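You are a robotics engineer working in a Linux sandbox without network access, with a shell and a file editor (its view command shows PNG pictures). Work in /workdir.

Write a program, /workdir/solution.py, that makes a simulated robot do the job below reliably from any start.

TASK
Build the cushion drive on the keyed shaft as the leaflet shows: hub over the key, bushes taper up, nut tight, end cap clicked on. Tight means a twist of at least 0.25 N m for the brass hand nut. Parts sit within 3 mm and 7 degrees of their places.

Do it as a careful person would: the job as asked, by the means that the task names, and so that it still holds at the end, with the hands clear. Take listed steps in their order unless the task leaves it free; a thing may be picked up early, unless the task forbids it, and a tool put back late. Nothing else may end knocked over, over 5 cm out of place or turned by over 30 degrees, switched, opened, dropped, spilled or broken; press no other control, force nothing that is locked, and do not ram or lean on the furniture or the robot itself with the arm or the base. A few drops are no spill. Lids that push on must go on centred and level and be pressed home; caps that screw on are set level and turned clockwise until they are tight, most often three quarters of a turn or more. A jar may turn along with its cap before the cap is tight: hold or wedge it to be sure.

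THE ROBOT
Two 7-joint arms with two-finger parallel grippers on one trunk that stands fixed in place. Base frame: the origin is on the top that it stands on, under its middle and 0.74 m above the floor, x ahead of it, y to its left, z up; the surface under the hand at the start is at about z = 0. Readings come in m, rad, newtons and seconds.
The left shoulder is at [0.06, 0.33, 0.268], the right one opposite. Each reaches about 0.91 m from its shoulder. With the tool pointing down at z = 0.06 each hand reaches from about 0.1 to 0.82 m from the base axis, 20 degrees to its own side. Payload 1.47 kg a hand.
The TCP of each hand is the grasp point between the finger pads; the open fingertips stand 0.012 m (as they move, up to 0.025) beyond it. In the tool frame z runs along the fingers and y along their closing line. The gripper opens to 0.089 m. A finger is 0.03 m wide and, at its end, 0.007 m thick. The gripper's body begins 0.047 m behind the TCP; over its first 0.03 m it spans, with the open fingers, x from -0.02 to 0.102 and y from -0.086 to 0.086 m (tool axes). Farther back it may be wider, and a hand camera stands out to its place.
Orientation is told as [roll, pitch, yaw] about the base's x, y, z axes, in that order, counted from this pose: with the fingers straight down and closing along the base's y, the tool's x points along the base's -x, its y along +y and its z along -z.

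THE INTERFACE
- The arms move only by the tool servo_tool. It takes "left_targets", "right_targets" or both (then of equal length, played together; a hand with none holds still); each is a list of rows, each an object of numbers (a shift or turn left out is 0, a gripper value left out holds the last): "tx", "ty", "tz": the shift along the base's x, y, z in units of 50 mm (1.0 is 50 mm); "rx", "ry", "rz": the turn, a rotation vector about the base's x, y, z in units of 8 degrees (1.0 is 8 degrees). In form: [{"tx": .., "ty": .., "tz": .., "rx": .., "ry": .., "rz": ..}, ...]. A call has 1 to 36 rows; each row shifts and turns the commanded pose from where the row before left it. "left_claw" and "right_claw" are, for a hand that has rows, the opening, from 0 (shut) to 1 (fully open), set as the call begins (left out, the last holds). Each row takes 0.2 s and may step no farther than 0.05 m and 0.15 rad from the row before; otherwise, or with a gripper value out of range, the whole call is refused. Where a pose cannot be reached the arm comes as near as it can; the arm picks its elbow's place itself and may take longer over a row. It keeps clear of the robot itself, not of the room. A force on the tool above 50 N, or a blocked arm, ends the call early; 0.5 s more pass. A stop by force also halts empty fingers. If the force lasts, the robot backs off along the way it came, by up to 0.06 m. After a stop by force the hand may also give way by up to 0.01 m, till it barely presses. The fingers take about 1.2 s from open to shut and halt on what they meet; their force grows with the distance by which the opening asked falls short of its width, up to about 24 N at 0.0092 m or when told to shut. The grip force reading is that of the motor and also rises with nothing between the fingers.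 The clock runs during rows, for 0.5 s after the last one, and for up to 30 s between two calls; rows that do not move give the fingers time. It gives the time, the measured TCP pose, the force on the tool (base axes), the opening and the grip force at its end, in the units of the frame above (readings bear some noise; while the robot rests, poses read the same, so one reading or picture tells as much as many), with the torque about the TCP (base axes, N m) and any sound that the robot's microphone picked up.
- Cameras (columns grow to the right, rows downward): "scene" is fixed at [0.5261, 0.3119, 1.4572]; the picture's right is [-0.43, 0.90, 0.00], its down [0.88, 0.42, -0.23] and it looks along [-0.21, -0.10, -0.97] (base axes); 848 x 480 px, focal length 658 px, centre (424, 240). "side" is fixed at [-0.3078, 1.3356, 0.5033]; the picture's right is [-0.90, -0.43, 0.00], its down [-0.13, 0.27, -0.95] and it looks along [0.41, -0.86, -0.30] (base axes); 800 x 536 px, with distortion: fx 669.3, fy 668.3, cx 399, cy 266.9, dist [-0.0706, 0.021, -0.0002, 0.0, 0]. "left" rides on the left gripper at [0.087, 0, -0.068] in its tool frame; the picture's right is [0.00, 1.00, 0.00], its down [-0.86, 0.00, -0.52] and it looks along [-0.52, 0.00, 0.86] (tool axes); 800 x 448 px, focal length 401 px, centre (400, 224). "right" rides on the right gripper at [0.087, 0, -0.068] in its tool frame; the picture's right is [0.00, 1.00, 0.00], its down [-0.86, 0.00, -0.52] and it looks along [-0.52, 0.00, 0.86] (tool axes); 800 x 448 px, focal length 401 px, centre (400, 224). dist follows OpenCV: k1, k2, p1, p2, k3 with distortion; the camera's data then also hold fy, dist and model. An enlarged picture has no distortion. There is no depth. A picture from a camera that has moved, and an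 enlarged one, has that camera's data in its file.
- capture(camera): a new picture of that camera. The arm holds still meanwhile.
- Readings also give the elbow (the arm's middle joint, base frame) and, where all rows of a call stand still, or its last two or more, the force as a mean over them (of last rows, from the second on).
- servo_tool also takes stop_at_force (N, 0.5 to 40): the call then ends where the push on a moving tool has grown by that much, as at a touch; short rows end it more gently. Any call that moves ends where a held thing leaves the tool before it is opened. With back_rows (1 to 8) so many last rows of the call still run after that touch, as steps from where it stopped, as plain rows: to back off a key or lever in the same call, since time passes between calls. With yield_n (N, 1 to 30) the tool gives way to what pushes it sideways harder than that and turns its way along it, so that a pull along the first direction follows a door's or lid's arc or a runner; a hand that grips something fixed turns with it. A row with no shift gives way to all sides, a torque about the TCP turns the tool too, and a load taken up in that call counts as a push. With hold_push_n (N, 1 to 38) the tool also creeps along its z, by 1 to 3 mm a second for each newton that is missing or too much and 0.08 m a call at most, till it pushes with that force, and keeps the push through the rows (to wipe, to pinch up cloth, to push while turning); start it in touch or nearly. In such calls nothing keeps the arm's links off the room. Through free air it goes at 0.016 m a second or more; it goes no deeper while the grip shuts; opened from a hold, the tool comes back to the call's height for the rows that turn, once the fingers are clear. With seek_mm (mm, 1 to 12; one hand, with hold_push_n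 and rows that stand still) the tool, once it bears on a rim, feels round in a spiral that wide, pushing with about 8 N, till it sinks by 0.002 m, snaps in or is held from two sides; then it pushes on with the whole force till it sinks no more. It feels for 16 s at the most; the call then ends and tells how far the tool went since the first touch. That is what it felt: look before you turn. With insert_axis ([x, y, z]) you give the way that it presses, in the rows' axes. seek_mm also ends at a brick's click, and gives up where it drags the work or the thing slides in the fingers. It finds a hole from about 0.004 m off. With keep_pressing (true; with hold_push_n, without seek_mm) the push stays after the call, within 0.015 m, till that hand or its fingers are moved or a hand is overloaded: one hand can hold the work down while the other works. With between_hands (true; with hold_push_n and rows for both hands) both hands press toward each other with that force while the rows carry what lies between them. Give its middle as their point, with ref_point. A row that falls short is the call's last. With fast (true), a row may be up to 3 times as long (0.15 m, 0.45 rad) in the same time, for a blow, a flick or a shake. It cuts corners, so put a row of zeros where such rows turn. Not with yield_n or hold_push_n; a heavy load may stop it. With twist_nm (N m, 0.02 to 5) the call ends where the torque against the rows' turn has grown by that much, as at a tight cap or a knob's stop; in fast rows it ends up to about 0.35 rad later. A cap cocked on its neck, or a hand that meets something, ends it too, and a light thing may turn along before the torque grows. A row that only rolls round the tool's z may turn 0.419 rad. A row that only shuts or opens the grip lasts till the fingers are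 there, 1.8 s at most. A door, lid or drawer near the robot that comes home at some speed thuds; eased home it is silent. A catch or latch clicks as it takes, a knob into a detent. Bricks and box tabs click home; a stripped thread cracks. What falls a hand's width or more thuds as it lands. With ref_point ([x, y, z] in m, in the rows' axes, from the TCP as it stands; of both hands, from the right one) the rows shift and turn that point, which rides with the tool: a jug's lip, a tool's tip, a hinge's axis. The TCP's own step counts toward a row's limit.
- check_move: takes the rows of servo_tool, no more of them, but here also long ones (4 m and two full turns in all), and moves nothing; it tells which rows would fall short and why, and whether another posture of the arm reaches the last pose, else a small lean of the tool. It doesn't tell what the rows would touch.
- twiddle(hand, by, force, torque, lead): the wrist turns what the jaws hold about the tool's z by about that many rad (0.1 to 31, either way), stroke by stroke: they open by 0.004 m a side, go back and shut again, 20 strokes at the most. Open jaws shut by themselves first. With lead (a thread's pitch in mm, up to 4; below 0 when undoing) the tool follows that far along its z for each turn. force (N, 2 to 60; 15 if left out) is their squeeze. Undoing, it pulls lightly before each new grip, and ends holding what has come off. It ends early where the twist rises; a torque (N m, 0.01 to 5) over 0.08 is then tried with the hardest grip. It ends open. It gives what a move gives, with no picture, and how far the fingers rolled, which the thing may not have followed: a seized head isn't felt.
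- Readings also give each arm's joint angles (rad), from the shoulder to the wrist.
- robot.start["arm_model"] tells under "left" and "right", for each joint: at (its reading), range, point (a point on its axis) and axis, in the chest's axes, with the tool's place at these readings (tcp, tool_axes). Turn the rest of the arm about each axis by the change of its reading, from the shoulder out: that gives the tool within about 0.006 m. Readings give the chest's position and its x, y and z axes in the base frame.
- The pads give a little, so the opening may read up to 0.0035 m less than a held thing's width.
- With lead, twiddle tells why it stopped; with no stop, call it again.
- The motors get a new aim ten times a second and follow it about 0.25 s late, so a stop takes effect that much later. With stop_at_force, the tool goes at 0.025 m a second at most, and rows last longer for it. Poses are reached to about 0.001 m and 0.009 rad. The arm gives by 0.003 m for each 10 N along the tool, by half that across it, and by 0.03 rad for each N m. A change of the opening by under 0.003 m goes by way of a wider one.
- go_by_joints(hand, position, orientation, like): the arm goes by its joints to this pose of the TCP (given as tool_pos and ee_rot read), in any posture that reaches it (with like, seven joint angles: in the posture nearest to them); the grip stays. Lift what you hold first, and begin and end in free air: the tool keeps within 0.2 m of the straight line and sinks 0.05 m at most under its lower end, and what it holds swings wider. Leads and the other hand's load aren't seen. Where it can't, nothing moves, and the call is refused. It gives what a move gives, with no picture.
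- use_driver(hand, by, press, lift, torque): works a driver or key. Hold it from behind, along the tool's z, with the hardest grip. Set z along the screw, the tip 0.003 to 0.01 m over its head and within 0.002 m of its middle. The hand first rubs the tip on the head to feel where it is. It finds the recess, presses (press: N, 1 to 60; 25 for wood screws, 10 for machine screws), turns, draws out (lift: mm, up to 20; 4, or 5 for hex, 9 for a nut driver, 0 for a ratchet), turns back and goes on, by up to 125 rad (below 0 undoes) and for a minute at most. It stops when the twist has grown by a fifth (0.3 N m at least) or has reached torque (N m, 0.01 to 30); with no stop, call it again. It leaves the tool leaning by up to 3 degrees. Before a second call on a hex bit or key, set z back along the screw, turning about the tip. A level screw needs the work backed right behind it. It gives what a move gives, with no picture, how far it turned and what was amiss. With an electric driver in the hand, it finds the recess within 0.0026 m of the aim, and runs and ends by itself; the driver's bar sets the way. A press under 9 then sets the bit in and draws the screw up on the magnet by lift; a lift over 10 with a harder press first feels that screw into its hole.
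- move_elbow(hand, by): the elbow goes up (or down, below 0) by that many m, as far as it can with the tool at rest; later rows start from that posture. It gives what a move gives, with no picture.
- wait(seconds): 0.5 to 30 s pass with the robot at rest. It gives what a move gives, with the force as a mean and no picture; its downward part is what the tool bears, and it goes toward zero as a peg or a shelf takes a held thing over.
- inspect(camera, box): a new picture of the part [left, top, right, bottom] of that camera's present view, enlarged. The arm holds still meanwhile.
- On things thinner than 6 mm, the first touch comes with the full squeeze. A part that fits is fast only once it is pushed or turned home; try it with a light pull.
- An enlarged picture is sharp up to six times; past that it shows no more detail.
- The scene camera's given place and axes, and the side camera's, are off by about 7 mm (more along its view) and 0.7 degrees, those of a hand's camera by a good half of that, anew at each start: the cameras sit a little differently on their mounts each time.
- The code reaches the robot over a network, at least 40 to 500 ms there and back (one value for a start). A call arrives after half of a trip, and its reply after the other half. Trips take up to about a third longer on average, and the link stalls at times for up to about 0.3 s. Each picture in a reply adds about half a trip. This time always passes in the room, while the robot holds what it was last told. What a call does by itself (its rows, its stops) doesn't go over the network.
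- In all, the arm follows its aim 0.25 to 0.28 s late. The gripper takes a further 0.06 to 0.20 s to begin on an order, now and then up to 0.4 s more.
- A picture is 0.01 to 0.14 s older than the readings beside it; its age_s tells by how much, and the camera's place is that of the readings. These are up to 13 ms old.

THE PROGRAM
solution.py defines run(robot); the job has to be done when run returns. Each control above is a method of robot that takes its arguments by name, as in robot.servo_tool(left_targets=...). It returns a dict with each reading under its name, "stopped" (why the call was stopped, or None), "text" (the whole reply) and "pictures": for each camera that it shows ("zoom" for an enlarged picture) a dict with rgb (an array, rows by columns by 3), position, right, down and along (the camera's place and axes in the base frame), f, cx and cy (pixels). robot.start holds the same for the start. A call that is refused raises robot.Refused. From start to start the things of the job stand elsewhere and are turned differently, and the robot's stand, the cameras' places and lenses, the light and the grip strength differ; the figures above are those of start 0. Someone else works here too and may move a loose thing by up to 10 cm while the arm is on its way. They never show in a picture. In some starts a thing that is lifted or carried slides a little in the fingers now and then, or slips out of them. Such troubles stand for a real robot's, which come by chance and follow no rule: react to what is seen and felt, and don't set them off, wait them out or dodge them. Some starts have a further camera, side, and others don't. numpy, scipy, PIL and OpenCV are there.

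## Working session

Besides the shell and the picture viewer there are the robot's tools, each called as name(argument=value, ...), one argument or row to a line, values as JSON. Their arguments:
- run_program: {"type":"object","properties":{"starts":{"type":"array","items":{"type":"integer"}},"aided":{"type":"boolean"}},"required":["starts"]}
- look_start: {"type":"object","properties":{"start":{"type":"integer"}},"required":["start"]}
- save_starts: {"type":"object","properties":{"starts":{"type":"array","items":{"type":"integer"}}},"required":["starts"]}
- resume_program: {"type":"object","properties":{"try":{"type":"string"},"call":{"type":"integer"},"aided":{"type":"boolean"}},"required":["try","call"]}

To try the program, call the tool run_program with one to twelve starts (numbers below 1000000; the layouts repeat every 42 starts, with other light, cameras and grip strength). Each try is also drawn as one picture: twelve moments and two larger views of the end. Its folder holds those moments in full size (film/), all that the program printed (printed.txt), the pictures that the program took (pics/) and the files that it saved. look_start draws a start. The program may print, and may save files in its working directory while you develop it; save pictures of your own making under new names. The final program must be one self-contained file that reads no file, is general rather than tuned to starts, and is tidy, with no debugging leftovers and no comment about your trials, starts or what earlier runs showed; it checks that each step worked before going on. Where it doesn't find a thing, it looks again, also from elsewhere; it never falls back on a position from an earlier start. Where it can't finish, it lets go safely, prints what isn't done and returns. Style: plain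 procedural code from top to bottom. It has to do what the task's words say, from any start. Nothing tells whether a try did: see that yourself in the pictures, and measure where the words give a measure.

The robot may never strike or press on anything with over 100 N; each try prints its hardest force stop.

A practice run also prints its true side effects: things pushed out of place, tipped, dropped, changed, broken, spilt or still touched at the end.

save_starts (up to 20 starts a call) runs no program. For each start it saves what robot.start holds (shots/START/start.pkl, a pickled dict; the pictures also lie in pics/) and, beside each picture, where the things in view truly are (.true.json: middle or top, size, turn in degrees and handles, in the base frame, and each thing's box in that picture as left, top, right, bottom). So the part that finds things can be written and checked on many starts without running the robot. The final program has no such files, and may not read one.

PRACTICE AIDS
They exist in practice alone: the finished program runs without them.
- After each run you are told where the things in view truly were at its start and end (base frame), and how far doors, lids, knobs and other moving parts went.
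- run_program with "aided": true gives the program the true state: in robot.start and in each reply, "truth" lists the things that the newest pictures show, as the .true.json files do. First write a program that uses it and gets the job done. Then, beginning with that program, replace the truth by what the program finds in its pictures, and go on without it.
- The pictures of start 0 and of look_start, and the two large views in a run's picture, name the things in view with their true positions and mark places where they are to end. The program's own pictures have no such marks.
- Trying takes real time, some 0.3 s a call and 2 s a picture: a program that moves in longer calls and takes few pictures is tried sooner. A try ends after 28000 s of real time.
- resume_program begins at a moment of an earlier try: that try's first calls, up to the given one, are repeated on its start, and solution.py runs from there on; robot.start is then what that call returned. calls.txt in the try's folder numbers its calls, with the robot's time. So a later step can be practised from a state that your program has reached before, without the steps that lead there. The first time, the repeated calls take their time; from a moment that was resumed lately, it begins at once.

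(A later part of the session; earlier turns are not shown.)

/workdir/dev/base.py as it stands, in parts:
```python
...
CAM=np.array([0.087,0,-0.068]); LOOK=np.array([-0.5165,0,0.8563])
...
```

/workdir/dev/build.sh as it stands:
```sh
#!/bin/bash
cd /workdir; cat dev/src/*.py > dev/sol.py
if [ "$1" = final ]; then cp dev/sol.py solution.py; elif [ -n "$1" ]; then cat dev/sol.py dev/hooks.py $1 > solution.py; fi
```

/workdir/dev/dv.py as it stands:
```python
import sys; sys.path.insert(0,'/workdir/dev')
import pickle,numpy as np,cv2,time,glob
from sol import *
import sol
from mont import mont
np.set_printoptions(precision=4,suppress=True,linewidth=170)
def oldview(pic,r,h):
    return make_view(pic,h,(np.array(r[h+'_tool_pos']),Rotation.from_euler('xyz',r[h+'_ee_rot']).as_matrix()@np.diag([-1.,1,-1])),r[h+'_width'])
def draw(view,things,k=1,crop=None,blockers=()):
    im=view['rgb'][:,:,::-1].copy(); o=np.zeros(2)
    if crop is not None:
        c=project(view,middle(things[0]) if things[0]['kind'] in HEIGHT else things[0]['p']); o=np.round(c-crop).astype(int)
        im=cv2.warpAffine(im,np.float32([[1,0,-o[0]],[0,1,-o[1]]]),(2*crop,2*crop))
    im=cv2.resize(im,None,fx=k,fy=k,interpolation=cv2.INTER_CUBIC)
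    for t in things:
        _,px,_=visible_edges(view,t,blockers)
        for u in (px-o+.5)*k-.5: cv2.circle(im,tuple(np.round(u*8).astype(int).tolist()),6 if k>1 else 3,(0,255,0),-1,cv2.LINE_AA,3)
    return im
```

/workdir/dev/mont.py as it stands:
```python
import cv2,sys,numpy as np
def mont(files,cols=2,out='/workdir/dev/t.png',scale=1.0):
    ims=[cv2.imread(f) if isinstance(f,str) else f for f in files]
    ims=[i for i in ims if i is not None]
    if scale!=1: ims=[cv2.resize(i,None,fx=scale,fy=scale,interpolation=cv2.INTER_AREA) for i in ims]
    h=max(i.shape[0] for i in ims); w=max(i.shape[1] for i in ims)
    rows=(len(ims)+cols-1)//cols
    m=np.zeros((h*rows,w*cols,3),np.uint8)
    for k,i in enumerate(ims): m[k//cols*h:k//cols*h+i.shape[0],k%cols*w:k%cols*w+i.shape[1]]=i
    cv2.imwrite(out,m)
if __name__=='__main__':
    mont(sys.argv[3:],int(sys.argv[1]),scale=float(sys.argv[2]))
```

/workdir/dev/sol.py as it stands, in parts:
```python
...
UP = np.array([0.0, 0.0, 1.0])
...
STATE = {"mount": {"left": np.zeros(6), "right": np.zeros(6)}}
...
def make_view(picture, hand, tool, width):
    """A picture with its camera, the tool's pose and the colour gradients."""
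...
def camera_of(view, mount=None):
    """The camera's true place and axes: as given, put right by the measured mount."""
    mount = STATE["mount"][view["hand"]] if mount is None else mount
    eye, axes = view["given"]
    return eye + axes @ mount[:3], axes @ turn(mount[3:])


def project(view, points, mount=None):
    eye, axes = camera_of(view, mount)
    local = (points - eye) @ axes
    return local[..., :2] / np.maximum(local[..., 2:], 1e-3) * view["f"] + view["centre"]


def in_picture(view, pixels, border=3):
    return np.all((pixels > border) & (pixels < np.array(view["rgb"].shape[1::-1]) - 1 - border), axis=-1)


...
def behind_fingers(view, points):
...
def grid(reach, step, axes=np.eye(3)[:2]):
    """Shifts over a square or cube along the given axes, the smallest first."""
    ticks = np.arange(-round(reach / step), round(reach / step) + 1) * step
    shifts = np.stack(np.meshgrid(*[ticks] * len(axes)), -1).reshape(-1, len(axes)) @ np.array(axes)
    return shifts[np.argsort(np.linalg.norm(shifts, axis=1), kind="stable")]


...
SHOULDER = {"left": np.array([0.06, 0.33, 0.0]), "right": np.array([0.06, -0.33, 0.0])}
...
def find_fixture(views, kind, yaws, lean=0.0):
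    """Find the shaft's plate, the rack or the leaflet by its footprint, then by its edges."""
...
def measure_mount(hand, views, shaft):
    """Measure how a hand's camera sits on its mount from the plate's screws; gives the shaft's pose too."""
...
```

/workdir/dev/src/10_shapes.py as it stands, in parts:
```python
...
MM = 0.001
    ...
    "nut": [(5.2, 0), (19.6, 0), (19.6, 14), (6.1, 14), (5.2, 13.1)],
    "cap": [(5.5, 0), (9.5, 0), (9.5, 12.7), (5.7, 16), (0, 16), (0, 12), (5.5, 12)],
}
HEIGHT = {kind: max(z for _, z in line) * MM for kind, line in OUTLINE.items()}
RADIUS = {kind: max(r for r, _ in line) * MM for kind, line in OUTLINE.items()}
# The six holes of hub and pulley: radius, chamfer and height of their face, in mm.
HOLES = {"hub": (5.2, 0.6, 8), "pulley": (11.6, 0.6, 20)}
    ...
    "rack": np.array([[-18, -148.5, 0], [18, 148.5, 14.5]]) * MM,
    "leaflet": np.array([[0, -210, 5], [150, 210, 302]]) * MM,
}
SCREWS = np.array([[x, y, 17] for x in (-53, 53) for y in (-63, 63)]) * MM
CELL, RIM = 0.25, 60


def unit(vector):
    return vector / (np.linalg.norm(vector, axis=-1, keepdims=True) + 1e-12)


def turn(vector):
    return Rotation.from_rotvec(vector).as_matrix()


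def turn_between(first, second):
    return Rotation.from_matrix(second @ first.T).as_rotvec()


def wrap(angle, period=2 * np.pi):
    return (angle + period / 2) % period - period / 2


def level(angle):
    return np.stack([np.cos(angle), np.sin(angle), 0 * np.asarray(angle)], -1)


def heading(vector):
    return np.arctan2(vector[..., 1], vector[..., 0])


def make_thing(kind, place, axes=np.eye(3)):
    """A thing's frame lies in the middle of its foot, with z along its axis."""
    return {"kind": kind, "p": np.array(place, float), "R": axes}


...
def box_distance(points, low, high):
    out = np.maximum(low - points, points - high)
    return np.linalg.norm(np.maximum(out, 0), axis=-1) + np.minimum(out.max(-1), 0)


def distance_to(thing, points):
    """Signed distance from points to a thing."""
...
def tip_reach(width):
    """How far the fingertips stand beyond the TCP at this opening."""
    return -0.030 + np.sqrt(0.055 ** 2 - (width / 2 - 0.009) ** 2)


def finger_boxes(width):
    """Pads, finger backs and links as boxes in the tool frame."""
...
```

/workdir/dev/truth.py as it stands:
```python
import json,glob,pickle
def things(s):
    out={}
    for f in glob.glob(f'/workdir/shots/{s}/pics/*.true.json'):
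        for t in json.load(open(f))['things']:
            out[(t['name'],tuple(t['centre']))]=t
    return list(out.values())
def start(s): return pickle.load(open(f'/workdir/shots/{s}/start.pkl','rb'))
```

```bash
cd /workdir/dev; df -h /workdir | tail -1; ls ../runs/008_start0/pics | head -5; cat ../runs/008_start0/pics/*right.json | head -c 600; head -8 ../runs/008_start0/calls.txt; cat > tcover.py <<'E'
from dv import *
import truth
DOWN=np.diag([1.,-1,-1]); CAM=np.array([.087,0,-.068]); AX=np.column_stack([[0,1,0],[-.8563,0,-.5165],[-.5165,0,.8563]])
def fake(hand,az,r,z,pitch):
    az=np.radians(az)*(1 if hand=='left' else -1); R=turn(UP*az)@turn([0,np.radians(pitch),0])@DOWN
    eye=SHOULDER[hand]+level(az)*r+UP*z; p=eye-R@CAM
    return {'hand':hand,'given':(eye,R@AX),'f':401,'centre':np.array([400,224]),'rgb':np.zeros((448,800,1)),'tool':(p,R),'width':.089}
S=[(100,.40,.38,-10),(55,.50,.40,-20),(20,.52,.42,-25),(-20,.52,.42,-25),(-50,.40,.38,-10),(-85,.34,.38,0),(0,.27,.36,0)]
vs=[fake(h,*s) for h in SHOULDER for s in S]
print([v['tool'][0].round(2).tolist() for v in vs[:len(S)]])
xs,ys=np.meshgrid(np.arange(-.12,.76,.01),np.arange(-.8,.8,.01),indexing='ij'); P=np.stack([xs,ys,0*xs+.015],-1).reshape(-1,3)
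cnt=np.zeros(len(P))
for v in vs:
    s=in_picture(v,project(v,P),14)&~behind_fingers(v,P); e=camera_of(v)[0]; d=np.linalg.norm(P-e,axis=1); s&=d<.58
    ray=P[:,None]+(e-P)[:,None]*np.linspace(0,1,40)[:,None]
    for c,r,h in [((.06,.33),.055,.33),((.06,-.33),.055,.33),((0,0),.05,.1)]: s&=~((np.hypot(ray[...,0]-c[0],ray[...,1]-c[1])<r)&(ray[...,2]<h)).any(1)
    cnt+=s
im=cv2.applyColorMap(np.uint8(np.minimum(cnt,4)*63).reshape(xs.shape),cv2.COLORMAP_VIRIDIS); im=cv2.resize(im,None,fx=6,fy=6,interpolation=0)
c=[]
for s in range(42):
    for t in truth.things(s):
        x,y=t['centre'][:2]; cv2.circle(im,(int((y+.805)*600),int((x+.125)*600)),2,(0,0,255),-1); c.append(cnt.reshape(xs.shape)[round((x+.12)*100),round((y+.8)*100)])
print(np.bincount(np.array(c,int))); cv2.imwrite('t.png',im)
E
python3 tcover.py
```

```text
/dev/vda        252G  2.0G   80G   3% /
000_left.json
000_left.png
000_right.json
000_right.png
000_scene.json
{"position": [0.2961, -0.0826, 0.4859], "right": [-0.0014, 1.0, 0.0008], "down": [0.8565, 0.0008, 0.5162], "along": [0.5162, 0.0015, -0.8565], "f": 400.8, "cx": 400.0, "cy": 224.0, "age_s": 0.072}{"position": [-0.0598, -0.6587, 0.4203], "right": [-0.9412, 0.3379, 0.0018], "down": [0.3279, 0.9124, 0.245], "along": [0.0811, 0.2312, -0.9695], "f": 400.8, "cx": 400.0, "cy": 224.0, "age_s": 0.094}{"position": [0.2996, -0.6742, 0.4204], "right": [-0.8197, -0.5728, 0.0012], "down": [-0.5551, 0.795, 0.2446], "along": [-0.1411, 0.1998, -0.9697], "f": 400.8, "cx": 400.0, "cy": 224.0, "age_s": 0.085}{"po1 2.1 s servo_tool
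2 5.7 s go_by_joints
3 9.8 s go_by_joints
4 11.1 s go_by_joints
5 11.3 s capture
6 14.1 s go_by_joints
7 14.2 s capture
8 16.1 s go_by_joints
[[0.0, 0.65, 0.3], [0.31, 0.69, 0.31], [0.5, 0.49, 0.32], [0.5, 0.17, 0.32], [0.27, 0.08, 0.3], [0.08, 0.08, 0.31], [0.24, 0.33, 0.29]]
[  0  21 132 246 236  37]
```

View /workdir/dev/t.png

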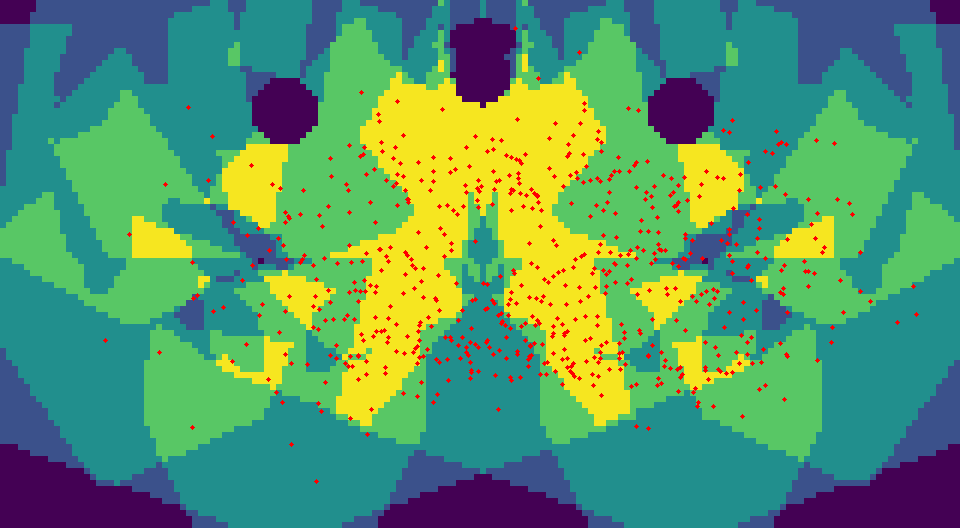

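```bash
cd /workdir/dev; python3 - <<'E'
p='src/10_shapes.py'; s=open(p).read()
s=s.replace('''    "cap": [(5.5, 0), (9.5, 0), (9.5, 12.7), (5.7, 16), (0, 16), (0, 12), (5.5, 12)],
''','''    "cap": [(5.5, 0), (9.5, 0), (9.5, 12.7), (5.7, 16), (0, 16), (0, 12), (5.5, 12)],
    "stand": [(0, 0), (64, 0), (64, 12), (47, 14), (47, 140), (58, 160), (58, 320), (0, 320)],
    "post": [(0, 0), (50, 0), (50, 45), (40, 45), (40, 95), (0, 95)],
    "pole": [(0, 0), (18, 0), (18, 500), (0, 500)],
''')
s=s.replace('''    "leaflet": np.array([[0, -210, 5], [150, 210, 302]]) * MM,
''','''    "leaflet": np.array([[0, -210, 5], [150, 210, 302]]) * MM,
    "stand": np.array([[-100, -35, 0], [0, 35, 55]]) * MM,
    "post": np.array([[-135, -32, 82], [64, 32, 112]]) * MM,
''')
s=s.replace('''def unit(vector):''','''# The gripper's palm, body, control box, camera, camera stalk and wrist, in the tool frame.
BODY = np.array([[[-20, -48, -77], [20, 48, -47]], [[-36, -50, -170], [36, 50, -77]],
                 [[-58, -20, -116], [-30, 20, -80]], [[74, -14, -96], [108, 14, -60]],
                 [[36, -8, -125], [80, 8, -88]], [[-48, -48, -300], [48, 48, -170]]]) * MM


def unit(vector):''',1).replace('CELL, RIM = 0.25, 60\n\n\n#','CELL, RIM = 0.25, 60\n#')
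open(p,'w').write(s)
E
cat > src/40_arm.py <<'E'


# ---------------------------------------------------------------- moving

DOWN, AT_ZERO = np.diag([1.0, -1.0, -1.0]), np.diag([-1.0, 1.0, -1.0])
CAMERA = np.array([0.087, 0.0, -0.068])
OPEN, SAFE_HEIGHT = 0.089, 0.21
OTHER = {"left": "right", "right": "left"}
OUTWARD = {"left": 1, "right": -1}


def call(name, **arguments):
    """Use one of the robot's controls and keep its readings."""
    reply = getattr(STATE["robot"], name)(**arguments)
    if "left_tool_pos" in reply:
        STATE["reading"] = reply
    return reply


def reading(hand, name):
    return np.array(STATE["reading"][f"{hand}_{name}"])


def tool_pose(hand):
    return reading(hand, "tool_pos"), Rotation.from_euler("xyz", reading(hand, "ee_rot")).as_matrix() @ AT_ZERO


def tool_axes(yaw, pitch=0.0):
    """Fingers down, the camera's side toward a heading, pitched about the closing line."""
    return turn(UP * yaw) @ turn([0, pitch, 0]) @ DOWN


def raised(pose, by=0.0, least=0.0):
    place = pose[0] + UP * by
    return place + UP * max(least - place[2], 0), pose[1]


def look(hand):
    picture = call("capture", camera=hand)["pictures"][hand]
    return make_view(picture, hand, tool_pose(hand), reading(hand, "width"))


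def forward(hand, joints):
    """Tool places and axes, joint points and joint axes for rows of joint angles."""
    model, chest = STATE["robot"].start["arm_model"][hand], np.array(STATE["reading"]["chest position"])
    rotation, shift, points, axes = np.tile(np.eye(3), (len(joints), 1, 1)), chest, [], []
    for angle, point, axis in zip((joints - model["at"]).T, np.array(model["point"]), unit(np.array(model["axis"]))):
        points.append(rotation @ point + shift)
        axes.append(rotation @ axis)
        rotation = rotation @ turn(angle[:, None] * axis)
        shift = points[-1] - rotation @ point
    return (rotation @ model["tcp"] + shift, rotation @ np.array(model["tool_axes"]).T,
            np.stack(points, 1), np.stack(axes, 1))


def inverse(hand, places, axes):
    """Elbow-up joint angles for rows of tool poses, and how far each stays inside the joints' ranges."""
    low, high = np.array(STATE["robot"].start["arm_model"][hand]["range"]).T
    joints = np.tile([0, -0.2, 0, 1.4, 0, 1.6, 0], (len(places), 1))
    senses = np.sign(forward(hand, joints[:1])[3][0, :, 2])
    bearing = heading(places - 0.27 * axes[:, :, 2] - SHOULDER[hand])
    joints[:, 0] = senses[0] * bearing
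    joints[:, 6] = senses[6] * wrap(heading(np.cross(UP, axes[:, :, 1])) - bearing)
    for _ in range(25):
        now, now_axes, points, spins = forward(hand, joints)
        error = np.hstack([places - now, 0.3 * Rotation.from_matrix(axes @ now_axes.transpose(0, 2, 1)).as_rotvec()])
        if abs(error).max() < 1e-4:
            break
        slopes = np.concatenate([np.cross(spins, now[:, None] - points), 0.3 * spins], 2) * [[1], [1], [0.3], [1], [1], [1], [1]]
        step = (slopes @ np.linalg.solve(slopes.transpose(0, 2, 1) @ slopes + 1e-3 * np.eye(6), error[..., None]))[..., 0]
        step *= [1, 1, 0.3, 1, 1, 1, 1]
        joints = np.clip(joints + step / np.maximum(abs(step).max(1, keepdims=True) / 0.4, 1), low, high)
    room = np.minimum(joints - low, high - joints).min(1)
    return joints, np.where(abs(error).max(1) < 0.001, room, 0.0)


def joints_for(hand, pose):
    joints, room = inverse(hand, pose[0][None], pose[1][None])
    return joints[0] if room[0] > 0.02 else None


def box_points(low, high, spacing):
    """Points on the faces of a box."""
    ticks = [np.linspace(a, b, 1 + int(np.ceil((b - a) / spacing))) for a, b in zip(low, high)]
    points = np.stack(np.meshgrid(*ticks), -1).reshape(-1, 3)
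    return points[box_distance(points, low, high) > -1e-9]


def finger_points(width):
    return np.vstack([box_points(*box, spacing * MM) for box, spacing in zip(finger_boxes(width), (5, 7, 10, 12) * 2)])


BODY_POINTS = np.vstack([box_points(*box, spacing * MM) for box, spacing in zip(BODY, (10, 25, 14, 14, 16, 34))])


def hand_points(*widths):
    """Points on the hand in the tool frame, with the fingers at each of these openings."""
    return np.vstack([BODY_POINTS] + [finger_points(width) for width in widths])


def clearance(points, places, axes, things):
    """For rows of tool poses: the least distance of points on the tool from the things and the bench top."""
    points = points @ axes.transpose(0, 2, 1) + places[:, None]
    gap = points[..., 2].min(1) + 0.002
    for thing in things:
        near = distance_to(thing, points[:, ::23]).min(1) < 0.055
        if near.any():
            gap[near] = np.minimum(gap[near], distance_to(thing, points[near]).min(1))
    return gap


def settle(hand, goal):
    """Note where the arm is now aimed; tells whether it got to the goal."""
    place, axes = tool_pose(hand)
    arrived = np.linalg.norm(place - goal[0]) < 0.0025 and np.linalg.norm(turn_between(axes, goal[1])) < 0.025
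    STATE["aim"][hand] = goal if arrived and not STATE["reading"]["stopped"] else (place, axes)
    return arrived


def move(hand, poses, speed=0.2, width=None, **options):
    """Move the tool straight from pose to pose; tells whether it got to the last."""
    (place, axes), rows = STATE["aim"][hand], []
    for goal, goal_axes in poses:
        shift, spin = goal - place, turn_between(axes, goal_axes)
        count = int(np.ceil(max(np.linalg.norm(shift) / (0.2 * speed), np.linalg.norm(spin) / 0.14, 1)))
        row = np.r_[shift / 0.05, np.degrees(spin) / 8] / count
        rows += [dict(zip(("tx", "ty", "tz", "rx", "ry", "rz"), row.tolist()))] * count
        place, axes = goal, goal_axes
    if width is not None:
        options[hand + "_claw"] = float(min(width / OPEN, 1))
    for first in range(0, len(rows), 36):
        if call("servo_tool", **{hand + "_targets": rows[first:first + 36]}, **options)["stopped"]:
            break
    return settle(hand, poses[-1])


def set_fingers(hand, width):
    move(hand, [STATE["aim"][hand]], width=width)
    return reading(hand, "width")


def swing(hand, start, goal, points, things, lowest, margin):
    """The lowest clear way by the joints from over one pose to over another: poses and the last joint angles."""
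    for height in np.arange(lowest, 0.4, 0.02):
        ends = [raised(pose, least=height) for pose in (start, goal)]
        first, last = (joints_for(hand, pose) for pose in ends)
        if first is not None and last is not None:
            count = 2 + int(max(abs(last - first)[:6].max() / 0.06, abs(last - first)[6] / 0.13))
            places, axes, _, _ = forward(hand, np.linspace(first, last, count))
            gaps = clearance(points, places, axes, things)
            if gaps.min() > min(margin, 0.8 * gaps[0], 0.8 * gaps[-1]) > 0.004:
                return [ends[0], *zip(places[1:-1], axes[1:-1]), ends[1]], last
    return None, None


def go_by_joints(hand, pose, joints):
    angles = Rotation.from_matrix(pose[1] @ AT_ZERO).as_euler("xyz")
    try:
        call("go_by_joints", hand=hand, position=pose[0].tolist(), orientation=angles.tolist(), like=joints.tolist())
    except STATE["robot"].Refused:
        return False
    return settle(hand, pose)


def travel(hand, pose, width=OPEN):
    """Bring an empty hand to a pose, over all that stands on the bench; the other hand makes way."""
    if STATE["parked"][OTHER[hand]] is False:
        park(OTHER[hand])
    STATE["parked"][hand] = False
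    way, joints = swing(hand, tool_pose(hand), pose, hand_points(width), STATE["things"], SAFE_HEIGHT, 0.03)
    if way is None:
        return False
    if way[0][0][2] > reading(hand, "tool_pos")[2] + 0.005:
        move(hand, [way[0]])
    if not go_by_joints(hand, way[-1], joints) and not move(hand, way):
        return False
    if way[-1][0][2] > pose[0][2] + 0.001 or abs(reading(hand, "width") - width) > 0.004:
        return move(hand, [pose], width=width)
    return True


def park(hand):
    """Swing an arm out to its own side."""
    STATE["parked"][OTHER[hand]], other = True, STATE["parked"][OTHER[hand]]
    bearing = OUTWARD[hand] * np.pi / 2
    arrived = travel(hand, (SHOULDER[hand] + level(bearing) * 0.25 + UP * 0.33, tool_axes(bearing)))
    STATE["parked"].update({hand: arrived, OTHER[hand]: other})
    return arrived
E
cat > src/50_plan.py <<'E'


# ---------------------------------------------------------------- planning

# The face by which a part is held: its radius and its lowest and highest point, in mm.
FACE = {"hub": (17, 26, 46), "pin": (6, 12, 34.3), "bush": (11, 1, 17), "sleeve": (21, 18, 37),
        "pulley": (27, 21, 32), "washer": (26, 0.5, 7.5), "spacer": (16, 1, 15.4), "nut": (19.6, 1, 14),
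        "cap": (9.5, 1, 12.7)}
# The turn after which a part fits its place again; parts not named fit at any turn.
PERIOD = {"hub": 360, "pulley": 60}
YAWS = np.arange(0, 360, 15)
YAW_TURNS = turn(np.radians(YAWS)[:, None] * UP)
STEEPEST = np.radians(62)


def grip_width(kind):
    return 2 * FACE[kind][0] * MM


def holds_of(kind):
    """Ways to hold a part: (cost, pitch, the tool's place and axes in the part's frame)."""
    if kind not in STATE["holds"]:
        _, low, high = np.array(FACE[kind]) * MM
        line = np.linspace(low, high, 50)[:, None] * UP
        tip, fingers = tip_reach(grip_width(kind)), hand_points(grip_width(kind) + 0.003)
        tips = grid(0.024, 0.0015, np.eye(3)[::2]) + UP * (low + high) / 2
        tips = tips[(abs(tips[:, 0]) < 0.013) & (abs(wrap(tips[:, 0], 0.003)) < 1e-6)]
        holds = []
        for pitch in np.radians(np.arange(-180, 180, 10)):
            axes = tool_axes(0, pitch)
            local = (line - tips[:, None]) @ axes
            touch = ((abs(local[..., 0]) < 0.014) & (local[..., 2] < -0.0005) & (local[..., 2] > -0.03)).mean(1)
            for spot, length in zip(tips, touch * (high - low)):
                place = spot - axes[:, 2] * tip
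                if (length > min(0.007, 0.6 * (high - low))
                        and distance_to(make_thing(kind, [0, 0, 0]), fingers @ axes.T + place).min() > 0.0011):
                    cost = max(min(0.014, high - low) - length, 0) / 0.008 + length / 0.1 + abs(spot[0]) / 0.02
                    holds.append((cost, pitch, place, axes))
        STATE["holds"][kind] = holds
    return STATE["holds"][kind]


def squared_up(part):
    """A round part with its frame turned so that y lies level."""
    axis = part["R"][:, 2]
    if part["kind"] in PERIOD:
        return part
    bearing = heading(axis) if abs(axis[2]) < 0.9999 else 0.0
    return {**part, "R": turn(UP * bearing) @ turn([0, np.arccos(np.clip(axis[2], -1, 1)), 0])}


def rate_poses(part, hold, points, things, wanted):
    """The tool's poses round a part for one hold, with a cost that is endless where the hand doesn't fit."""
    frames = part["R"] @ YAW_TURNS
    places, axes = frames @ hold[2] + part["p"], frames @ hold[3]
    lean = np.arccos(np.clip(-axes[:, 2, 2], -1, 1))
    gaps = np.where((lean < STEEPEST) & (abs(axes[:, 2, 1]) < 0.1), 1.0, 0.0)
    for lift in (0, 0.015, 0.04, 0.075):
        fits = gaps > 0.001
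        if fits.any():
            gaps[fits] = np.minimum(gaps[fits], clearance(points, places[fits] + UP * lift, axes[fits], things))
    return places, axes, np.where(gaps > 0.001, lean + 2 * np.maximum(1 - gaps / wanted, 0) ** 2, np.inf)


def rate_reach(hand, places, axes, costs):
    """Add how hard the poses are to reach, down there and at a safe height; gives the wrist's angles too."""
    costs, wrist, fits = costs.copy(), np.zeros(len(costs)), np.isfinite(costs)
    if fits.any():
        joints, room = inverse(hand, places[fits], axes[fits])
        room = np.minimum(room, inverse(hand, places[fits] * [1, 1, 0] + UP * SAFE_HEIGHT, axes[fits])[1])
        reach = np.linalg.norm((places[fits] - 0.27 * axes[fits][:, :, 2] - SHOULDER[hand])[:, :2], axis=1)
        costs[fits] += (np.where(room > 0.1, np.maximum(0.4 - room, 0), np.inf) + 0.3 * abs(joints[:, 4])
                        + 10 * np.maximum(0.2 - reach, 0) + 4 * np.maximum(reach - 0.5, 0))
        wrist[fits] = joints[:, 6]
    return costs, wrist


def plan_transfer(part, seats, banned=(), coaxial=False):
    """Choose hand, hold, opening and seat for taking a part to one of the seats; None where there is no way."""
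    kind, width = part["kind"], grip_width(part["kind"])
    others = [thing for thing in STATE["things"] if thing is not part]
    part = squared_up(part)
    tilts = [np.arccos(np.clip(thing["R"][2, 2], -1, 1)) for thing in (part, seats[0])]
    matched = (YAWS[:, None] - YAWS) % PERIOD.get(kind, 15) == 0
    holds = []
    for hold in holds_of(kind):
        leans = [abs(abs(hold[1]) - tilt) for tilt in tilts]
        if max(leans) < STEEPEST and not (coaxial and (abs(hold[1]) > 0.01 or abs(hold[2][0]) > 1e-4)):
            holds.append((hold[0] + sum(leans), hold))
    openings = {opening: hand_points(width, opening) for opening in (width + 0.014, width + 0.007)}
    release, best = hand_points(width, width + 0.006), {"cost": np.inf}
    for least, hold in sorted(holds, key=lambda pair: pair[0]):
        if least + 0.5 > best["cost"]:
            break
        for extra, (opening, points) in zip((0, 0.6), openings.items()):
            picks = rate_poses(part, hold, points, others, 0.007)
            if hold[0] + extra + picks[2].min() >= best["cost"]:
                continue
            for seat in seats:
                puts = rate_poses(seat, hold, release, others, 0.004)
                if hold[0] + extra + picks[2].min() + puts[2].min() >= best["cost"]:
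                    continue
                for hand in SHOULDER:
                    (pick_cost, pick_wrist), (put_cost, put_wrist) = rate_reach(hand, *picks), rate_reach(hand, *puts)
                    now = tool_pose(hand)
                    for bad_hand, (place, axes) in banned:
                        if bad_hand == hand:
                            for costs, poses in ((pick_cost, picks), (put_cost, puts)):
                                costs[(np.linalg.norm(poses[0] - place, axis=1) < 0.03)
                                      & (np.einsum("nij,ij->n", poses[1], axes) > 2.9)] = np.inf
                    if np.linalg.norm((now[0] - part["p"])[:2]) < 0.06:
                        pick_cost += 0.5 * (np.einsum("nij,ij->n", picks[1], now[1]) < 2.98)
                    costs = np.where(matched, pick_cost[:, None] + put_cost, np.inf)
                    costs += hold[0] + extra + 0.15 * abs(pick_wrist[:, None] - put_wrist) + 0.3 * STATE["parked"][hand]
                    i, j = np.unravel_index(costs.argmin(), costs.shape)
                    if costs[i, j] < best["cost"]:
                        best = {"cost": costs[i, j], "hand": hand, "opening": opening, "seat": seat,
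                                "pick": (picks[0][i], picks[1][i]), "put": (puts[0][j], puts[1][j])}
    return best if "hand" in best else None
E
cat > hooks.py <<'E'


# ---- dev hooks
import pickle as _pk, time as _tm
np.set_printoptions(precision=4, suppress=True, linewidth=170)
_call, _look, _move, _gbj = call, look, move, go_by_joints
DEV = {"n": 0, "log": None, "t0": _tm.time()}
def log(*a):
    if DEV["log"] is None: DEV["log"] = open("log.txt", "w")
    print(f"[{DEV['n']} {STATE['reading']['clock']:.0f}]", *a, file=DEV["log"], flush=True)
def snapshot():
    return {k: STATE[k] for k in STATE if k not in ("robot", "holds", "views", "reading")}
def call(name, **a):
    DEV["n"] += 1
    try: r = _call(name, **a)
    except STATE["robot"].Refused as e:
        DEV["n"] -= 1; log("REFUSED", name, e); raise
    DEV["reply"] = r
    if r.get("truth"): DEV["truth"] = r["truth"]
    if name not in ("servo_tool", "go_by_joints", "capture", "inspect"): log(name, a, r["text"].split("clock")[0][-600:], r.get("stopped"))
    odd = [(k, v) for k, v in r.items() if k not in STATE["robot"].start and k not in ("pictures", "text", "truth", "stopped") and "joints allow" not in k and "mean" not in k and "age" not in k]
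    if odd or r.get("stopped"): log("   ", name, "stopped:", r.get("stopped"), odd)
    return r
def look(hand):
    v = _look(hand)
    p = dict(DEV["reply"]["pictures"][hand]); p["rgb"] = cv2.imencode(".png", p["rgb"])[1]
    _pk.dump((p, hand, v["tool"], v["width"], snapshot(), DEV["reply"].get("truth")), open(f"v{DEV['n']:04d}.pkl", "wb"))
    log("look", hand)
    return v
def _report(what, hand, goal, ok, extra=""):
    p, R = tool_pose(hand)
    log(what, hand, goal[0].round(3), "ok" if ok else "SHORT", "err", ((p - goal[0]) * 1000).round(1), (turn_between(goal[1], R) * 1000).round(), "F", reading(hand, "force"), "w", reading(hand, "width"), extra)
def move(hand, poses, *a, **k):
    ok = _move(hand, poses, *a, **k); _report("move", hand, poses[-1], ok, k or ""); return ok
def go_by_joints(hand, pose, joints):
    ok = _gbj(hand, pose, joints); _report("gbj", hand, pose, ok, "dq %.2f" % abs(reading(hand, "joint angles") - joints).max()); return ok
def show(t):
    return t and f"{t['kind']} {(t['p']*1000).round(1)} tilt {np.degrees(np.arccos(np.clip(t['R'][2,2],-1,1))):.1f} hd {np.degrees(heading(t['R'][:,2])):.0f} yaw {np.degrees(heading(t['R'][:,0])):.1f} m {t.get('merit',0):.2f}"
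E
cat > src/60_job.py <<'E'


# ---------------------------------------------------------------- the job

ORDER = ["hub"] + ["pin"] * 6 + ["bush"] * 6 + ["sleeve", "pulley", "washer", "spacer", "nut", "cap"]
# Camera places for seeing the whole bench: bearing from the shoulder, distance, height and pitch.
SURVEY = [(100, 0.40, 0.38, -10), (55, 0.50, 0.40, -20), (30, 0.38, 0.37, 0), (20, 0.52, 0.42, -25),
          (-20, 0.52, 0.42, -25), (-50, 0.40, 0.38, -10), (-85, 0.34, 0.38, 0)]


def survey(hand):
    """Pictures of an arm's half of the bench."""
    views = []
    for bearing, distance, height, pitch in SURVEY:
        bearing = OUTWARD[hand] * np.radians(bearing)
        axes = tool_axes(bearing, np.radians(pitch))
        if travel(hand, (SHOULDER[hand] + level(bearing) * distance + UP * height - axes @ CAMERA, axes)):
            views.append(look(hand))
    return views


def look_at(hand, point, side, pitch, distance):
    """A picture of a point from a side counted from the arm's bearing; None where the arm can't get there."""
    axes = tool_axes(heading(point - SHOULDER[hand]) + np.radians(side), np.radians(pitch))
    pose = point - axes @ (CAMERA + distance * unit(np.array([-0.37, 0, 0.93]))), axes
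    return look(hand) if travel(hand, pose) else None


def calibrate(hand, shaft):
    """Look at the plate from all round to measure the camera's mount and the shaft's place."""
    views = []
    for side, pitch, distance in ((-100, 0, 0.27), (0, -20, 0.27), (100, 0, 0.27), (20, 15, 0.40)):
        views.append(look_at(hand, shaft["p"] + UP * 0.017, side, pitch, distance))
    views = [view for view in views if view]
    return measure_mount(hand, views, shaft), views


def begin(robot):
    STATE.update(robot=robot, reading=robot.start, holds={}, parked={"left": False, "right": False})
    STATE["aim"] = {hand: tool_pose(hand) for hand in SHOULDER}
    STATE["things"] = [make_thing("stand", foot) for foot in SHOULDER.values()]
    STATE["things"] += [make_thing("post", [0, 0, 0]), make_thing("pole", [-0.012, 0, 0.11], turn([0, -0.22, 0]))]
E
cat > p_survey.py <<'E'


def run(robot):
    begin(robot)
    views = survey("right") + survey("left")
    shaft = find_fixture(views, "shaft", np.radians(np.arange(-90, 90, 6)))
    STATE["things"].append(shaft)
    for hand in ("left", "right"):
        s, vs = calibrate(hand, shaft)
        print(hand, len(vs), STATE["mount"][hand], s and s["p"], s and np.degrees(heading(s["R"][:, 0])))
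    _pk.dump(snapshot(), open("state.pkl", "wb"))
    print(STATE["reading"]["clock"], _tm.time() - DEV["t0"])
E
./build.sh /workdir/dev/p_survey.py; cat > tplan.py <<'E'
from dv import *
import truth,types
def setup(s):
    d=truth.start(s); begin(types.SimpleNamespace(start=d)); return d
if __name__=='__main__':
    d=setup(0); print([k for k in d if k!='pictures'])
    for h in SHOULDER:
        for b,di,he,pi in SURVEY:
            b=OUTWARD[h]*np.radians(b); ax=tool_axes(b,np.radians(pi)); pose=(SHOULDER[h]+level(b)*di+UP*he-ax@CAMERA,ax)
            t0=time.time(); way,j=swing(h,tool_pose(h),pose,hand_points(OPEN),STATE['things'],SAFE_HEIGHT,.03); print(h,j,way and len(way),time.time()-t0)
    print(len(hand_points(.02)),len(BODY_POINTS))
    for k in FACE:
        t0=time.time(); H=holds_of(k); print(k,len(H),time.time()-t0)
E
python3 tplan.py
```

```text
['stopped', 'text', 'clock', 'left_tool_pos', 'left_ee_rot', 'left_force', 'left_moment', 'left_width', 'left_gripper_force', 'left_joint angles', 'left_elbow', 'right_tool_pos', 'right_ee_rot', 'right_force', 'right_moment', 'right_width', 'right_gripper_force', 'right_joint angles', 'right_elbow', 'chest position', 'chest axes', 'arm_model']
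left [-1.7451 -0.6779  0.      2.4756 -0.0001  1.1694  0.0003] 35 0.011784553527832031
left [-0.9598 -0.3887  0.      2.3162 -0.0002  0.865   0.0002] 24 0.006863594055175781
left [-0.5235 -0.6437  0.      2.3949 -0.0001  1.3904  0.0001] 24 0.006719350814819336
left [-0.349  -0.3501  0.      2.2814 -0.0001  0.7741  0.0001] 24 0.00661015510559082
left [ 0.3489 -0.3501 -0.      2.2814 -0.      0.7741 -0.0001] 24 0.00767970085144043
left [ 0.8724 -0.6776 -0.      2.4754 -0.0001  1.1693 -0.0003] 24 0.0077550411224365234
left [ 1.4832 -0.7893 -0.0001  2.4484 -0.0001  1.4826 -0.0004] 24 0.0075571537017822266
right [-1.7451 -0.678   0.0001  2.4755 -0.      1.1695  0.0003] 41 0.007029294967651367
right [-0.9598 -0.3887  0.      2.316  -0.0001  0.8651  0.0002] 28 0.0064029693603515625
right [-0.5235 -0.6438  0.      2.3948  0.      1.3905  0.0001] 21 0.006094694137573242
right [-0.349  -0.3501  0.      2.2812 -0.0001  0.7741  0.0001] 21 0.0062410831451416016
right [ 0.349  -0.3501 -0.      2.2812  0.      0.7741 -0.0002] 21 0.006139516830444336
right [ 0.8724 -0.6777 -0.      2.4753  0.      1.1693 -0.0003] 21 0.00619196891784668
right [ 1.4832 -0.7894 -0.      2.4483 -0.      1.4827 -0.0004] 21 0.0061147212982177734
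1236 448
hub 2216 0.7887513637542725
pin 1317 0.4412202835083008
bush 4110 0.39190149307250977
sleeve 2169 0.40589332580566406
pulley 100 0.6217889785766602
washer 3664 0.343247652053833
spacer 3864 0.3616209030151367
nut 3736 0.3522465229034424
cap 3574 0.34792351722717285
```

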